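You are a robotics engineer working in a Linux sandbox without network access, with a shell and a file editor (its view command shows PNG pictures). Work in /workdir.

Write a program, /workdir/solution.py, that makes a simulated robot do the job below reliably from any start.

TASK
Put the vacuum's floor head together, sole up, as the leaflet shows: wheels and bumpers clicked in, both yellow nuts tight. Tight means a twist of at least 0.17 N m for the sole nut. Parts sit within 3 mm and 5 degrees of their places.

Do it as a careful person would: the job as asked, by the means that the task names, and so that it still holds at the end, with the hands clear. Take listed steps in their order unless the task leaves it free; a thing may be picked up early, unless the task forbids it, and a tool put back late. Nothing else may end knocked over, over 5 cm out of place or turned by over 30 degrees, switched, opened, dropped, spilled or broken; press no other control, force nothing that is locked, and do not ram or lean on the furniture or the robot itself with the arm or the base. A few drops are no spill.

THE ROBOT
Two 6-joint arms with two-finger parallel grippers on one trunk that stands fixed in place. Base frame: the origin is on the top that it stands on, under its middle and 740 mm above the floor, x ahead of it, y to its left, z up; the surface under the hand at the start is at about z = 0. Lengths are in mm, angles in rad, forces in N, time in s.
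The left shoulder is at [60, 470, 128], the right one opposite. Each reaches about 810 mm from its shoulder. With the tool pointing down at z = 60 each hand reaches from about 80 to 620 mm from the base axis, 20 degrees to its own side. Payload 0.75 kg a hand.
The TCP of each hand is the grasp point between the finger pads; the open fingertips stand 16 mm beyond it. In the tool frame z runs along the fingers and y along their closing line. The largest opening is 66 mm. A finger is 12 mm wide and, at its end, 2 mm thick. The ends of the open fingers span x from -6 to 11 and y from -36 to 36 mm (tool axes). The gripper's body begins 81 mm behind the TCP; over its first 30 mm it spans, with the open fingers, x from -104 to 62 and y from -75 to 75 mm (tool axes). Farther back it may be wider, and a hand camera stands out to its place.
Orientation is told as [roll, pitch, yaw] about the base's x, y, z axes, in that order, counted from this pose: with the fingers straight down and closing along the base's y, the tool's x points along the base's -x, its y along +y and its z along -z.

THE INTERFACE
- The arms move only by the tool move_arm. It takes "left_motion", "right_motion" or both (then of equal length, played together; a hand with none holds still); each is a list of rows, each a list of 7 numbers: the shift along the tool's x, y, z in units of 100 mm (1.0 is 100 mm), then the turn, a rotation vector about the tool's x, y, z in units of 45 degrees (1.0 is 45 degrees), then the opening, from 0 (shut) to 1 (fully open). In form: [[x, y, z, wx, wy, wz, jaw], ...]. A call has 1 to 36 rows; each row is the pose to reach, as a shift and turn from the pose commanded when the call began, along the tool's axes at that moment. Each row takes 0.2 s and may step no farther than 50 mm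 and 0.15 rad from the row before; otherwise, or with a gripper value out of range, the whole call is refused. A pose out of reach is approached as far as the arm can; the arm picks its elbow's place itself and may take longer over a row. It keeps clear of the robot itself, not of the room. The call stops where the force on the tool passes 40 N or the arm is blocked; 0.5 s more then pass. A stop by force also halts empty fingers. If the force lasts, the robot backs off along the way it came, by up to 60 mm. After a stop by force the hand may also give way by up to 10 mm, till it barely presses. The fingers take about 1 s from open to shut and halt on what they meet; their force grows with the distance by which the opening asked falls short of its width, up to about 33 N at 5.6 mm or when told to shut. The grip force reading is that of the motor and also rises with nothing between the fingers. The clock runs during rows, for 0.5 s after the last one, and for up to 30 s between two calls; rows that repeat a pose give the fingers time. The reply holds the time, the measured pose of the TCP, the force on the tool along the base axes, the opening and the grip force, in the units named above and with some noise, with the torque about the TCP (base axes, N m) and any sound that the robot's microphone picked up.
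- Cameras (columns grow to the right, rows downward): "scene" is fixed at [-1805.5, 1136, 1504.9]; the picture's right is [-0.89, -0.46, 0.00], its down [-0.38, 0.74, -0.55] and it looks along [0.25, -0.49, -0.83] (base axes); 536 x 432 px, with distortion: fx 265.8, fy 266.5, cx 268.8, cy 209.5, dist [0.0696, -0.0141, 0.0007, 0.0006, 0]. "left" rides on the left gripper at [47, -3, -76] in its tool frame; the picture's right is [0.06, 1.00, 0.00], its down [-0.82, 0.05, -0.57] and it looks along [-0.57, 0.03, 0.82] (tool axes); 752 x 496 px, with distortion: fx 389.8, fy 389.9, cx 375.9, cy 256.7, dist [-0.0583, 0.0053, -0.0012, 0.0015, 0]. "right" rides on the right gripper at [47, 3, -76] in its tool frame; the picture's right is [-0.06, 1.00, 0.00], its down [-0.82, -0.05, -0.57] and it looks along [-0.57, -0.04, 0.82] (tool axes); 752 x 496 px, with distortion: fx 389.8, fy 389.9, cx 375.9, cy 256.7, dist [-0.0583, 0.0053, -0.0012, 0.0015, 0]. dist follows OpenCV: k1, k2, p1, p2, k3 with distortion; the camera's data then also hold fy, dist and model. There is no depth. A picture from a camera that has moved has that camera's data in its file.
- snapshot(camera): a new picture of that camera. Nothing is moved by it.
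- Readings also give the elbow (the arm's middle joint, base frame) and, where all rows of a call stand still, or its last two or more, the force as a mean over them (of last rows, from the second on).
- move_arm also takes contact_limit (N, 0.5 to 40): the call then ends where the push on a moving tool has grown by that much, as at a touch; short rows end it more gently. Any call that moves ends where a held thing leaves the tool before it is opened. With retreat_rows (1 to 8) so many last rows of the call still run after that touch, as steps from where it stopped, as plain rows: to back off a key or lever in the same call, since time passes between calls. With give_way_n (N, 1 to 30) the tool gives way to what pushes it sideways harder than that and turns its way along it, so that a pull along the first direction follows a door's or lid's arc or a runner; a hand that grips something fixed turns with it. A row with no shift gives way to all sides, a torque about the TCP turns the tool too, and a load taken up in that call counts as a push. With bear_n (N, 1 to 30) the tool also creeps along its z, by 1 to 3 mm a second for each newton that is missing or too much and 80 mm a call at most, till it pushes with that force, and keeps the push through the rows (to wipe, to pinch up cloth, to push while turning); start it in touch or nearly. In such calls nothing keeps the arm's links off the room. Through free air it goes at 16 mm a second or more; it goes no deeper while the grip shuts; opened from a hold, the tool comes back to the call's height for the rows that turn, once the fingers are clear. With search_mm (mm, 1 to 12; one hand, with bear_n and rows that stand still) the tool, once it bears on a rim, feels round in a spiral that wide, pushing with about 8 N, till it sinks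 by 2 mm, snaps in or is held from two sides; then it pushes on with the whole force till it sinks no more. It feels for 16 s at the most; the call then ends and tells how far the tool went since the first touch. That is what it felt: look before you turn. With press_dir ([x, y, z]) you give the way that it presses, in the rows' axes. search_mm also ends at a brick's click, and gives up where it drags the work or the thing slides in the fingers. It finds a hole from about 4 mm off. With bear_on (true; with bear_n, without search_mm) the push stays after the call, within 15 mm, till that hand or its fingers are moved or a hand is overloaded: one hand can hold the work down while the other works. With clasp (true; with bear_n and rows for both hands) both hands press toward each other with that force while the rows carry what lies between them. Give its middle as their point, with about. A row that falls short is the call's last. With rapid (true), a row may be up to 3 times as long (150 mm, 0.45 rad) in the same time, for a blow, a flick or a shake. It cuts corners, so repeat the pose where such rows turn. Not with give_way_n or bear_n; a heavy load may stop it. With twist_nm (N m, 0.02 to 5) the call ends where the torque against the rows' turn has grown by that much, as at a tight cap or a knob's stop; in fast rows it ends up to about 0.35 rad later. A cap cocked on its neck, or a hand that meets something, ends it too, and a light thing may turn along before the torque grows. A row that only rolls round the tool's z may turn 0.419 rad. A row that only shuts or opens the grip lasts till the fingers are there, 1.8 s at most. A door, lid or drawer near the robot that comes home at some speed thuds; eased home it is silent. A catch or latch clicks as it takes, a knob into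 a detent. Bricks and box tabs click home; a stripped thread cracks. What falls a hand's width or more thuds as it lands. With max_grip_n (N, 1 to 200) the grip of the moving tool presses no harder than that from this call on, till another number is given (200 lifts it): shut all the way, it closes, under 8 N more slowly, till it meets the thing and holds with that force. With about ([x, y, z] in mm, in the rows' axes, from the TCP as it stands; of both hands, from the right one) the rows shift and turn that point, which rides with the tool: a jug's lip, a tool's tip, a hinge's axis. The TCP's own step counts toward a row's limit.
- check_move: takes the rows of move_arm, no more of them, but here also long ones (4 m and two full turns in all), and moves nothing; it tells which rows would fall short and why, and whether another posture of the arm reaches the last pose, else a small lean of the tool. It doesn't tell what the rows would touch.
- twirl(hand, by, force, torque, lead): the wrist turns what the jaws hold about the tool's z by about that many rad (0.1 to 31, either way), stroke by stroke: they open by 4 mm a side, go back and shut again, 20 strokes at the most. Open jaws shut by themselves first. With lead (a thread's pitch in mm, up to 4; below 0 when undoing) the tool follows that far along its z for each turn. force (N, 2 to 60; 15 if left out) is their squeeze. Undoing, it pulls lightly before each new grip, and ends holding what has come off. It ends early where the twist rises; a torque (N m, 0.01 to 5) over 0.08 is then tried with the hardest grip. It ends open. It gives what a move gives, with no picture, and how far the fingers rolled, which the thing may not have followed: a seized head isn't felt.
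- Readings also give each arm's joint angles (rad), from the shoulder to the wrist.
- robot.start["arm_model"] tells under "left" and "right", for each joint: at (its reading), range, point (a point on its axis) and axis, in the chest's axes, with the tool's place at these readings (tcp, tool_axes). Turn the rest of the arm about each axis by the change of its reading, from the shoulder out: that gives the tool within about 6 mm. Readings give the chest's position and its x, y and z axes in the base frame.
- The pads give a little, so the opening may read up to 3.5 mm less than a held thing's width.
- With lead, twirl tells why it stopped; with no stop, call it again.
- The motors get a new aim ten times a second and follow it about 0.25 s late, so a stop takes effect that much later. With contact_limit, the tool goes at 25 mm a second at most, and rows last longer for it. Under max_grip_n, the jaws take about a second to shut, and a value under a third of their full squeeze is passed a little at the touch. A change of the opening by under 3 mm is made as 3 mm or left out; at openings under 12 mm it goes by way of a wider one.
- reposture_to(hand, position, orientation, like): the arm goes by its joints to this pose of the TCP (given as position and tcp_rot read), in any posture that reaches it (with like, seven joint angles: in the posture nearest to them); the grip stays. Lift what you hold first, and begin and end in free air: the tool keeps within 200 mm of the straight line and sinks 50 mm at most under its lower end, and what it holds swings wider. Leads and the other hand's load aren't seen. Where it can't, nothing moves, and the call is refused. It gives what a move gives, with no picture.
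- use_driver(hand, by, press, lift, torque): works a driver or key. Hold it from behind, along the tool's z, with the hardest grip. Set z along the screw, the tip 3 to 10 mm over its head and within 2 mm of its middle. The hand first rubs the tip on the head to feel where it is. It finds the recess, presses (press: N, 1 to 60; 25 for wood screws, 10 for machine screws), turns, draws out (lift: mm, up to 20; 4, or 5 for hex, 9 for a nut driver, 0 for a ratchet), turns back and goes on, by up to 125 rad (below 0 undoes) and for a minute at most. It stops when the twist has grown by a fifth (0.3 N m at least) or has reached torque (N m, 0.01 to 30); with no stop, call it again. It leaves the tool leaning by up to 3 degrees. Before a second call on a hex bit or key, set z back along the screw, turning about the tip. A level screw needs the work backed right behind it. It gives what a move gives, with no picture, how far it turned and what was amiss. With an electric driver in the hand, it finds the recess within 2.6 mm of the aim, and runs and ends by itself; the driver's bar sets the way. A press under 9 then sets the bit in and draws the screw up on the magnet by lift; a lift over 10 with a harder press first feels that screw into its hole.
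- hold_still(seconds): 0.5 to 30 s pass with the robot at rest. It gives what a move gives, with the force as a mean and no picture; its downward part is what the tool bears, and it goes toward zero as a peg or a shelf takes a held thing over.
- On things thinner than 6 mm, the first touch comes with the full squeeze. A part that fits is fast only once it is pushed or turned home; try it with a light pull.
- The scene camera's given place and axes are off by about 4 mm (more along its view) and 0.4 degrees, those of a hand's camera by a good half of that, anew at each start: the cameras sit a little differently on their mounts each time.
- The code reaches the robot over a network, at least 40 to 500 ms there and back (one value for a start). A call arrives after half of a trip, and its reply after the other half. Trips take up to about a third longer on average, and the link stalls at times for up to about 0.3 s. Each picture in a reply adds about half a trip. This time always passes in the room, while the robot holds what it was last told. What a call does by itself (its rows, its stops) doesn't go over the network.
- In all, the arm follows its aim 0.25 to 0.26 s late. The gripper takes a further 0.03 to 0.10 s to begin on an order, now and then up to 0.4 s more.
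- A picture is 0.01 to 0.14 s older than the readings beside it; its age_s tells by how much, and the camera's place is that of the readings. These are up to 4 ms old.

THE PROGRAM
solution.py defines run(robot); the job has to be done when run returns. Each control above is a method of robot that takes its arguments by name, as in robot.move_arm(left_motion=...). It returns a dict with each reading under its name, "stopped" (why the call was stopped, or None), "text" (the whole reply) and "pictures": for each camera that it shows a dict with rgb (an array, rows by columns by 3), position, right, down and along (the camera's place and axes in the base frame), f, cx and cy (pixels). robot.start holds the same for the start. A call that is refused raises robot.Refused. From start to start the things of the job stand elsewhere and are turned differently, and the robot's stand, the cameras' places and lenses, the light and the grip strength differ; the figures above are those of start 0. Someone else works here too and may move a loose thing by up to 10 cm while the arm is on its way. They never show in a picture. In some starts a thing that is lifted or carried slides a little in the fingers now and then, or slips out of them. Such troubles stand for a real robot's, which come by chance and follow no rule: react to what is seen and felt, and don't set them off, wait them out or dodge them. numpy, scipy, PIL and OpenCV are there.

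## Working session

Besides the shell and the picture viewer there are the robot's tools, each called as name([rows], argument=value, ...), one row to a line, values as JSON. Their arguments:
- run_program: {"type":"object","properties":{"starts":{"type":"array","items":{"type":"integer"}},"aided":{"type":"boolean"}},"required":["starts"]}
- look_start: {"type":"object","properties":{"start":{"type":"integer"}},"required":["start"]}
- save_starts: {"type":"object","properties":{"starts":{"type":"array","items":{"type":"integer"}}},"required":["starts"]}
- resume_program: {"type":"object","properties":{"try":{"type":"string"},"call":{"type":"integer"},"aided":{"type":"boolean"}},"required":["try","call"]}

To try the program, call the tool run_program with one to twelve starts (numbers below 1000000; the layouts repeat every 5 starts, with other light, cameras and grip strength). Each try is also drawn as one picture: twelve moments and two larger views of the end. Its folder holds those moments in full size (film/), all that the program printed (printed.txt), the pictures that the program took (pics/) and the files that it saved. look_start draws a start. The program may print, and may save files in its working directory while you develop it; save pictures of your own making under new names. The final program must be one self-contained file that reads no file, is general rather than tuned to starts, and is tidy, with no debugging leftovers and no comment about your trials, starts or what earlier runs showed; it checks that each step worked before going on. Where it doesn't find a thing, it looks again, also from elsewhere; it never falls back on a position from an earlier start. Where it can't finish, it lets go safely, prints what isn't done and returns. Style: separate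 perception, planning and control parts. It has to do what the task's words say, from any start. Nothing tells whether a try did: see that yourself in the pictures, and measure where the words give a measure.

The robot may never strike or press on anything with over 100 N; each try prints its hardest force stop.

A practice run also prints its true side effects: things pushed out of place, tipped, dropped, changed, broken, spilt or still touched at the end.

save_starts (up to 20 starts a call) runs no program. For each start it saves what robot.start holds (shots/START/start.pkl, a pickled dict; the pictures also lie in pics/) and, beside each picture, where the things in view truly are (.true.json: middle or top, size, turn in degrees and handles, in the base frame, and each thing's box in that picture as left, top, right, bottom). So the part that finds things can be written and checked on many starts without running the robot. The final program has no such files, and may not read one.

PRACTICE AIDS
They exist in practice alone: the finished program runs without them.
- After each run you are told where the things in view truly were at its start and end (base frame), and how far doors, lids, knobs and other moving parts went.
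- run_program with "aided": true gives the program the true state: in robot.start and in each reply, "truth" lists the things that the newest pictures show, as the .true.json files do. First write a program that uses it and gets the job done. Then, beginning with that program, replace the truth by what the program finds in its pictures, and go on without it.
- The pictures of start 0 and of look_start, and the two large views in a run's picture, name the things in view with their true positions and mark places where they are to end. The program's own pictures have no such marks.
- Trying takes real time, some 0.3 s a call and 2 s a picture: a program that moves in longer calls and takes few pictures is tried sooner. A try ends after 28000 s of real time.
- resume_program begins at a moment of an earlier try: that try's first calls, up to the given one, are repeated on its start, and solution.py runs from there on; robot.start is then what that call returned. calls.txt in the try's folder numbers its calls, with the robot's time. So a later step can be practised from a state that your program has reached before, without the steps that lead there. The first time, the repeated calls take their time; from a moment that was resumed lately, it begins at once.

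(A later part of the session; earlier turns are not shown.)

View /workdir/v/a.png

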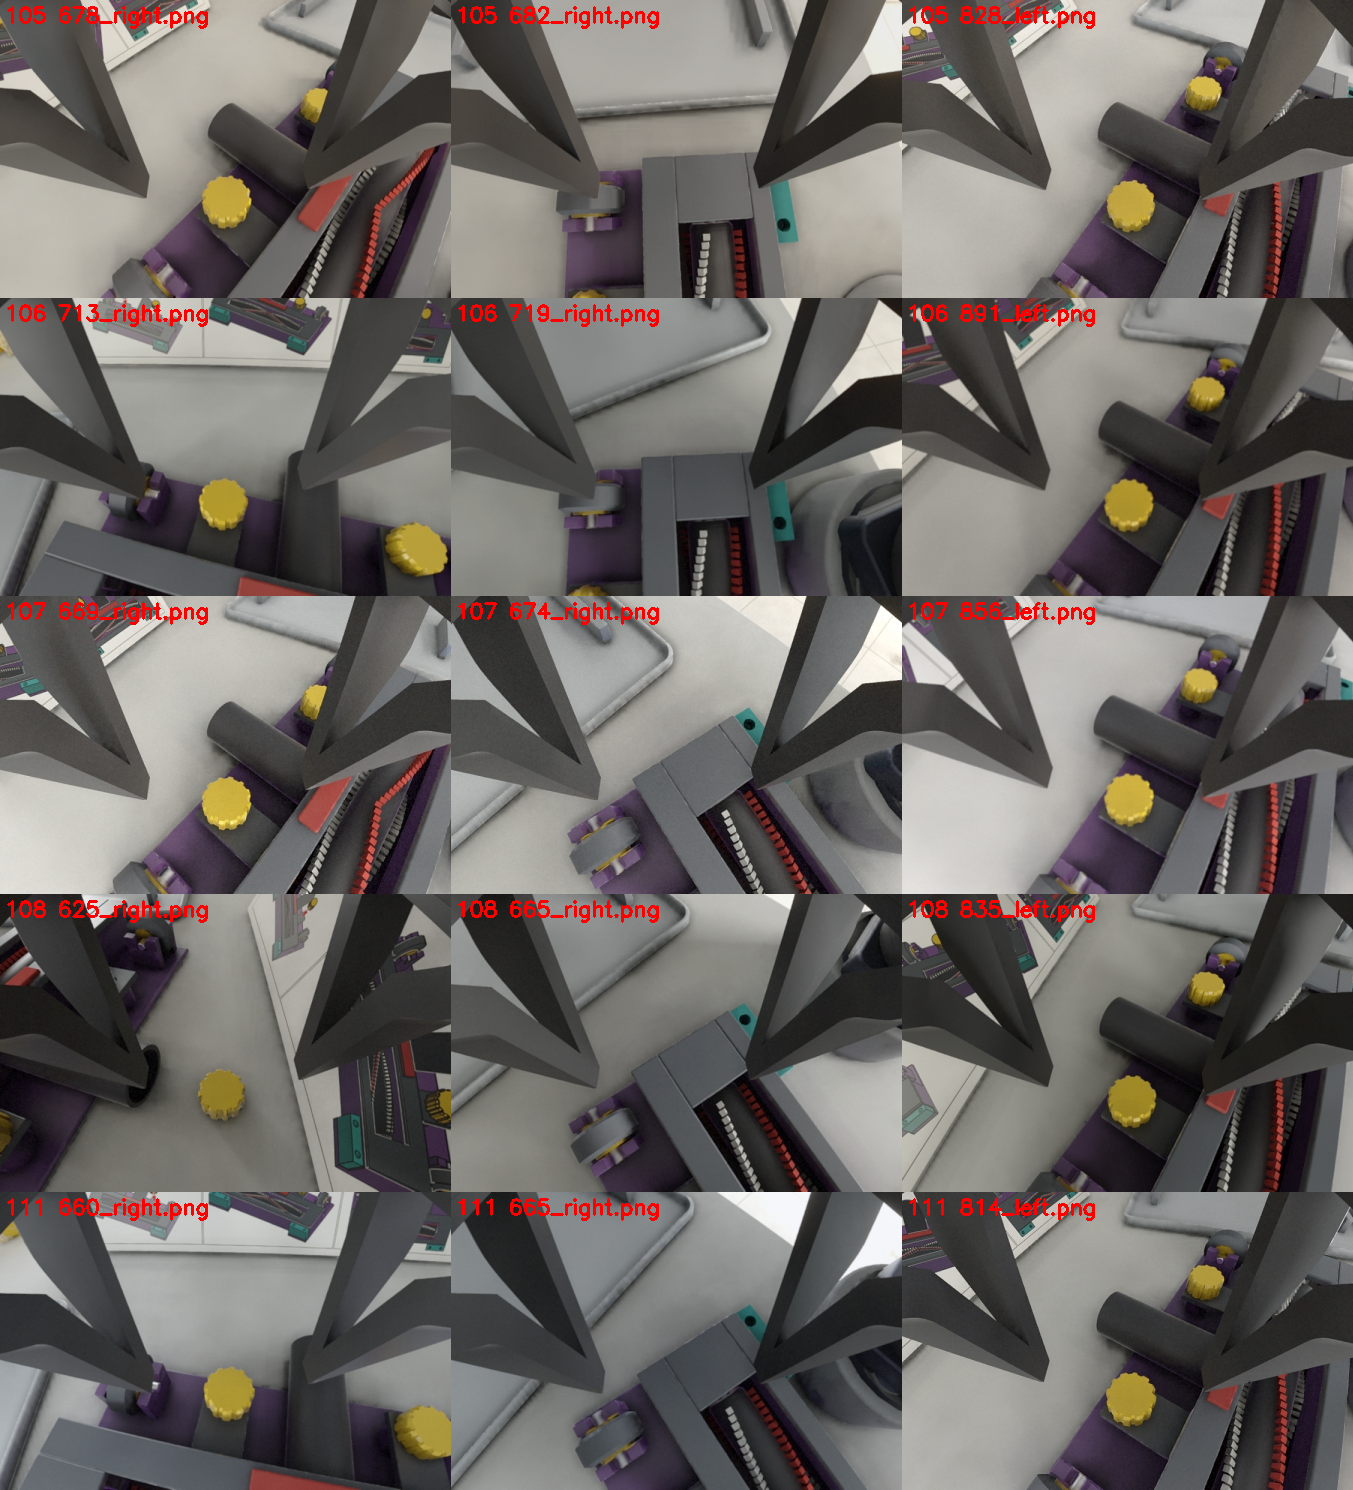

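```bash
cd /workdir && wc -l solution.py && python3 -m py_compile solution.py && echo compiled && grep -n -i -E "truth|open\(|imwrite|pickle|\.json|TODO|debug" solution.py | head; ls runs | tail -14; echo; cat runs/037_start109/printed.txt; echo ------; cat runs/037_start101/printed.txt; echo; ls runs/037_start109/pics | grep png | awk -F_ '$1>=330 && $1<=460' | tr '\n' ' '
```

```text
2067 solution.py
compiled
036_start28
036_start34
037_start100
037_start101
037_start102
037_start103
037_start104
037_start105
037_start106
037_start107
037_start108
037_start109
037_start110
037_start111

Trying again, as the right arm: stopped in row 6 (right hand): the held thing left the tool; the commanded pose is now the measured one.
The nut took a twist of 0.31 N m.
The nut took a twist of 0.28 N m.
The floor head is put together.
------
Trying again, as the right arm: stopped in row 6 (right hand): the held thing left the tool; the commanded pose is now the measured one.
Trying again, as the sole plate has been moved.
The nut took a twist of 0.28 N m.
The nut took a twist of 0.25 N m.
The floor head is put together.

330_left.png 337_left.png 342_left.png 347_left.png 357_left.png 365_right.png 368_right.png 373_right.png 375_right.png 381_right.png 386_right.png 390_right.png 399_right.png 405_right.png 408_right.png 420_left.png 426_right.png 431_right.png 434_right.png 443_right.png 445_right.png 451_right.png 456_right.png 
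```

```bash
cd /workdir && ls runs/037_start109; grep -n -i -E "left the|leaves|slip|thud|lost" runs/037_start*/calls.txt | cut -c1-260 | head -20
```

```text
calls.txt
film
film.png
pics
printed.txt
solution.py
```

```bash
cd /workdir && cmp solution.py runs/037_start109/solution.py && echo "same as the tested file"; sed -n 360,460p runs/037_start109/calls.txt | cut -c1-130; python3 - <<'E'
from PIL import Image, ImageDraw
n=['365_right','368_right','373_right','375_right','381_right','386_right','390_right','399_right','405_right','408_right','420_left','426_right','431_right','434_right','443_right','445_right']
W,H=470,310
im=Image.new('RGB',(4*W,4*H))
for i,k in enumerate(n):
    p=Image.open(f'runs/037_start109/pics/{k}.png').convert('RGB').resize((W,H))
    d=ImageDraw.Draw(p); d.rectangle((0,0,70,14),fill='black'); d.text((2,1),k,fill='yellow')
    im.paste(p,((i%4)*W,(i//4)*H))
im.save('v/slip109.png')
E
```

```text
same as the tested file
360 724.6 s snapshot
361 726.9 s move_arm
362 728.6 s move_arm
363 730.1 s move_arm
364 732.4 s move_arm
365 733.5 s reposture_to
366 735.8 s move_arm
367 736.8 s reposture_to
368 737.2 s check_move
369 743.7 s move_arm
370 744.1 s check_move
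371 747.8 s move_arm
372 748.1 s snapshot
373 751.1 s check_move
374 754.8 s move_arm
375 755.1 s check_move
376 758.6 s move_arm
377 759.0 s snapshot
378 767.4 s check_move
379 767.8 s check_move
380 768.2 s check_move
381 773.5 s move_arm
382 773.8 s snapshot
383 776.7 s move_arm
384 779.4 s move_arm
385 779.8 s snapshot
386 782.1 s move_arm
387 783.8 s move_arm
388 785.5 s move_arm
389 787.1 s move_arm
390 789.8 s move_arm
391 790.2 s check_move
392 798.3 s move_arm
393 798.7 s snapshot
394 801.9 s move_arm
395 802.2 s snapshot
396 805.0 s move_arm
397 806.7 s move_arm
398 808.3 s move_arm
399 810.0 s move_arm
400 812.7 s move_arm
401 813.1 s snapshot
402 816.5 s move_arm
403 818.3 s move_arm
404 821.0 s move_arm
405 822.9 s move_arm
406 823.2 s snapshot
407 824.8 s check_move
408 825.2 s check_move
409 825.6 s check_move
410 829.9 s move_arm
411 830.2 s snapshot
412 832.9 s move_arm
413 835.3 s move_arm
414 835.7 s snapshot
415 837.9 s move_arm
416 839.6 s move_arm
417 841.3 s move_arm
418 842.9 s move_arm
419 845.6 s move_arm
420 846.0 s check_move
421 850.5 s move_arm
422 850.8 s snapshot
423 854.0 s move_arm
424 854.4 s snapshot
425 857.1 s move_arm
426 858.7 s move_arm
427 860.5 s move_arm
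428 863.0 s move_arm
429 863.3 s snapshot
430 866.3 s move_arm
431 868.5 s move_arm
432 868.9 s check_move
433 871.8 s move_arm
434 873.2 s move_arm
435 875.9 s move_arm
436 877.6 s move_arm
437 878.0 s snapshot
438 879.3 s check_move
439 884.6 s move_arm
440 885.0 s check_move
441 885.3 s check_move
442 890.8 s move_arm
443 891.2 s snapshot
444 893.9 s move_arm
445 896.2 s move_arm
446 897.9 s move_arm
447 899.7 s move_arm
448 901.8 s move_arm
449 904.1 s move_arm
450 904.5 s check_move
451 904.9 s check_move
452 908.3 s move_arm
453 908.7 s snapshot
454 911.7 s move_arm
455 913.5 s move_arm
456 915.2 s move_arm
457 917.5 s move_arm
458 917.8 s check_move
459 918.2 s check_move
460 919.5 s move_arm
```

View /workdir/v/slip109.png

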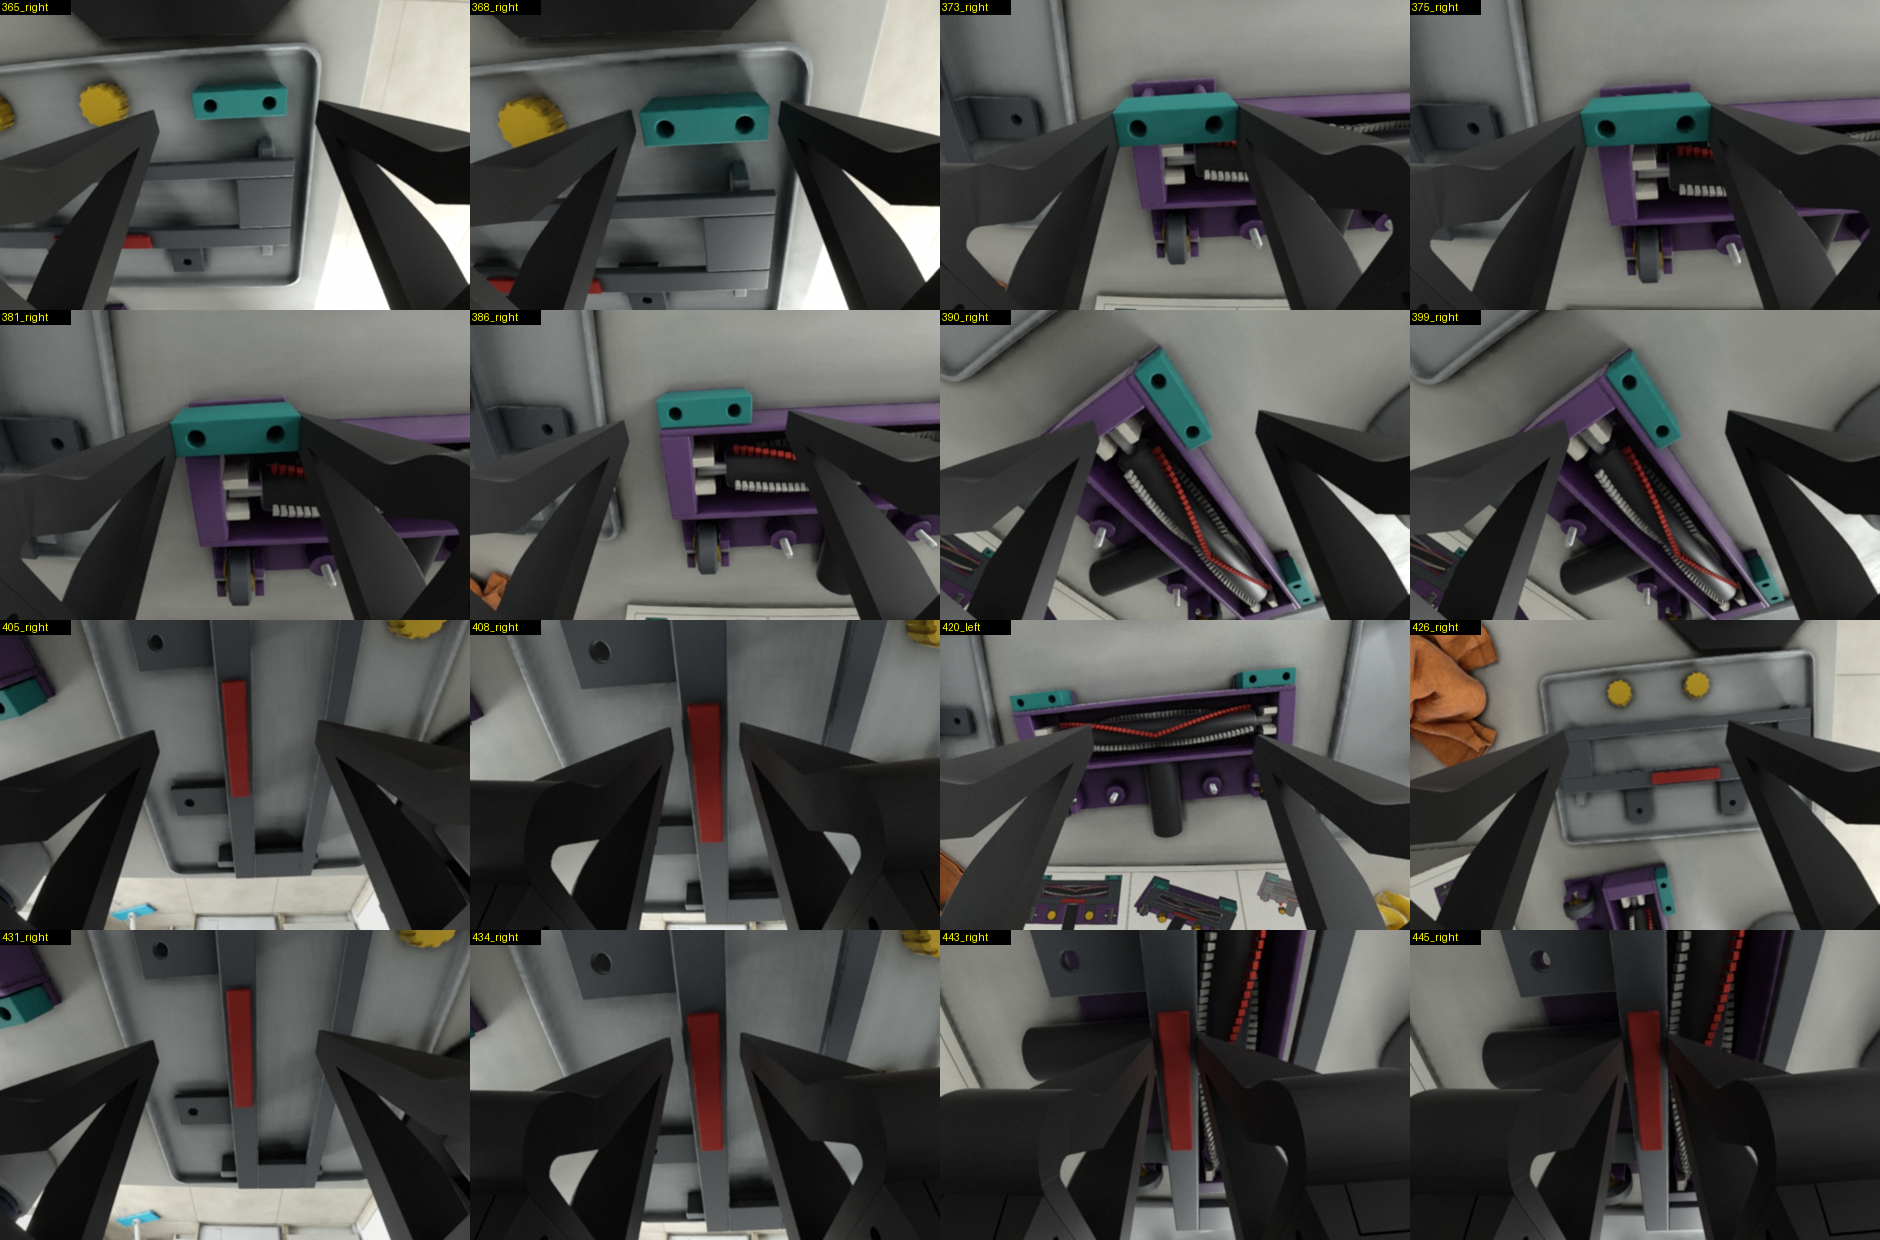

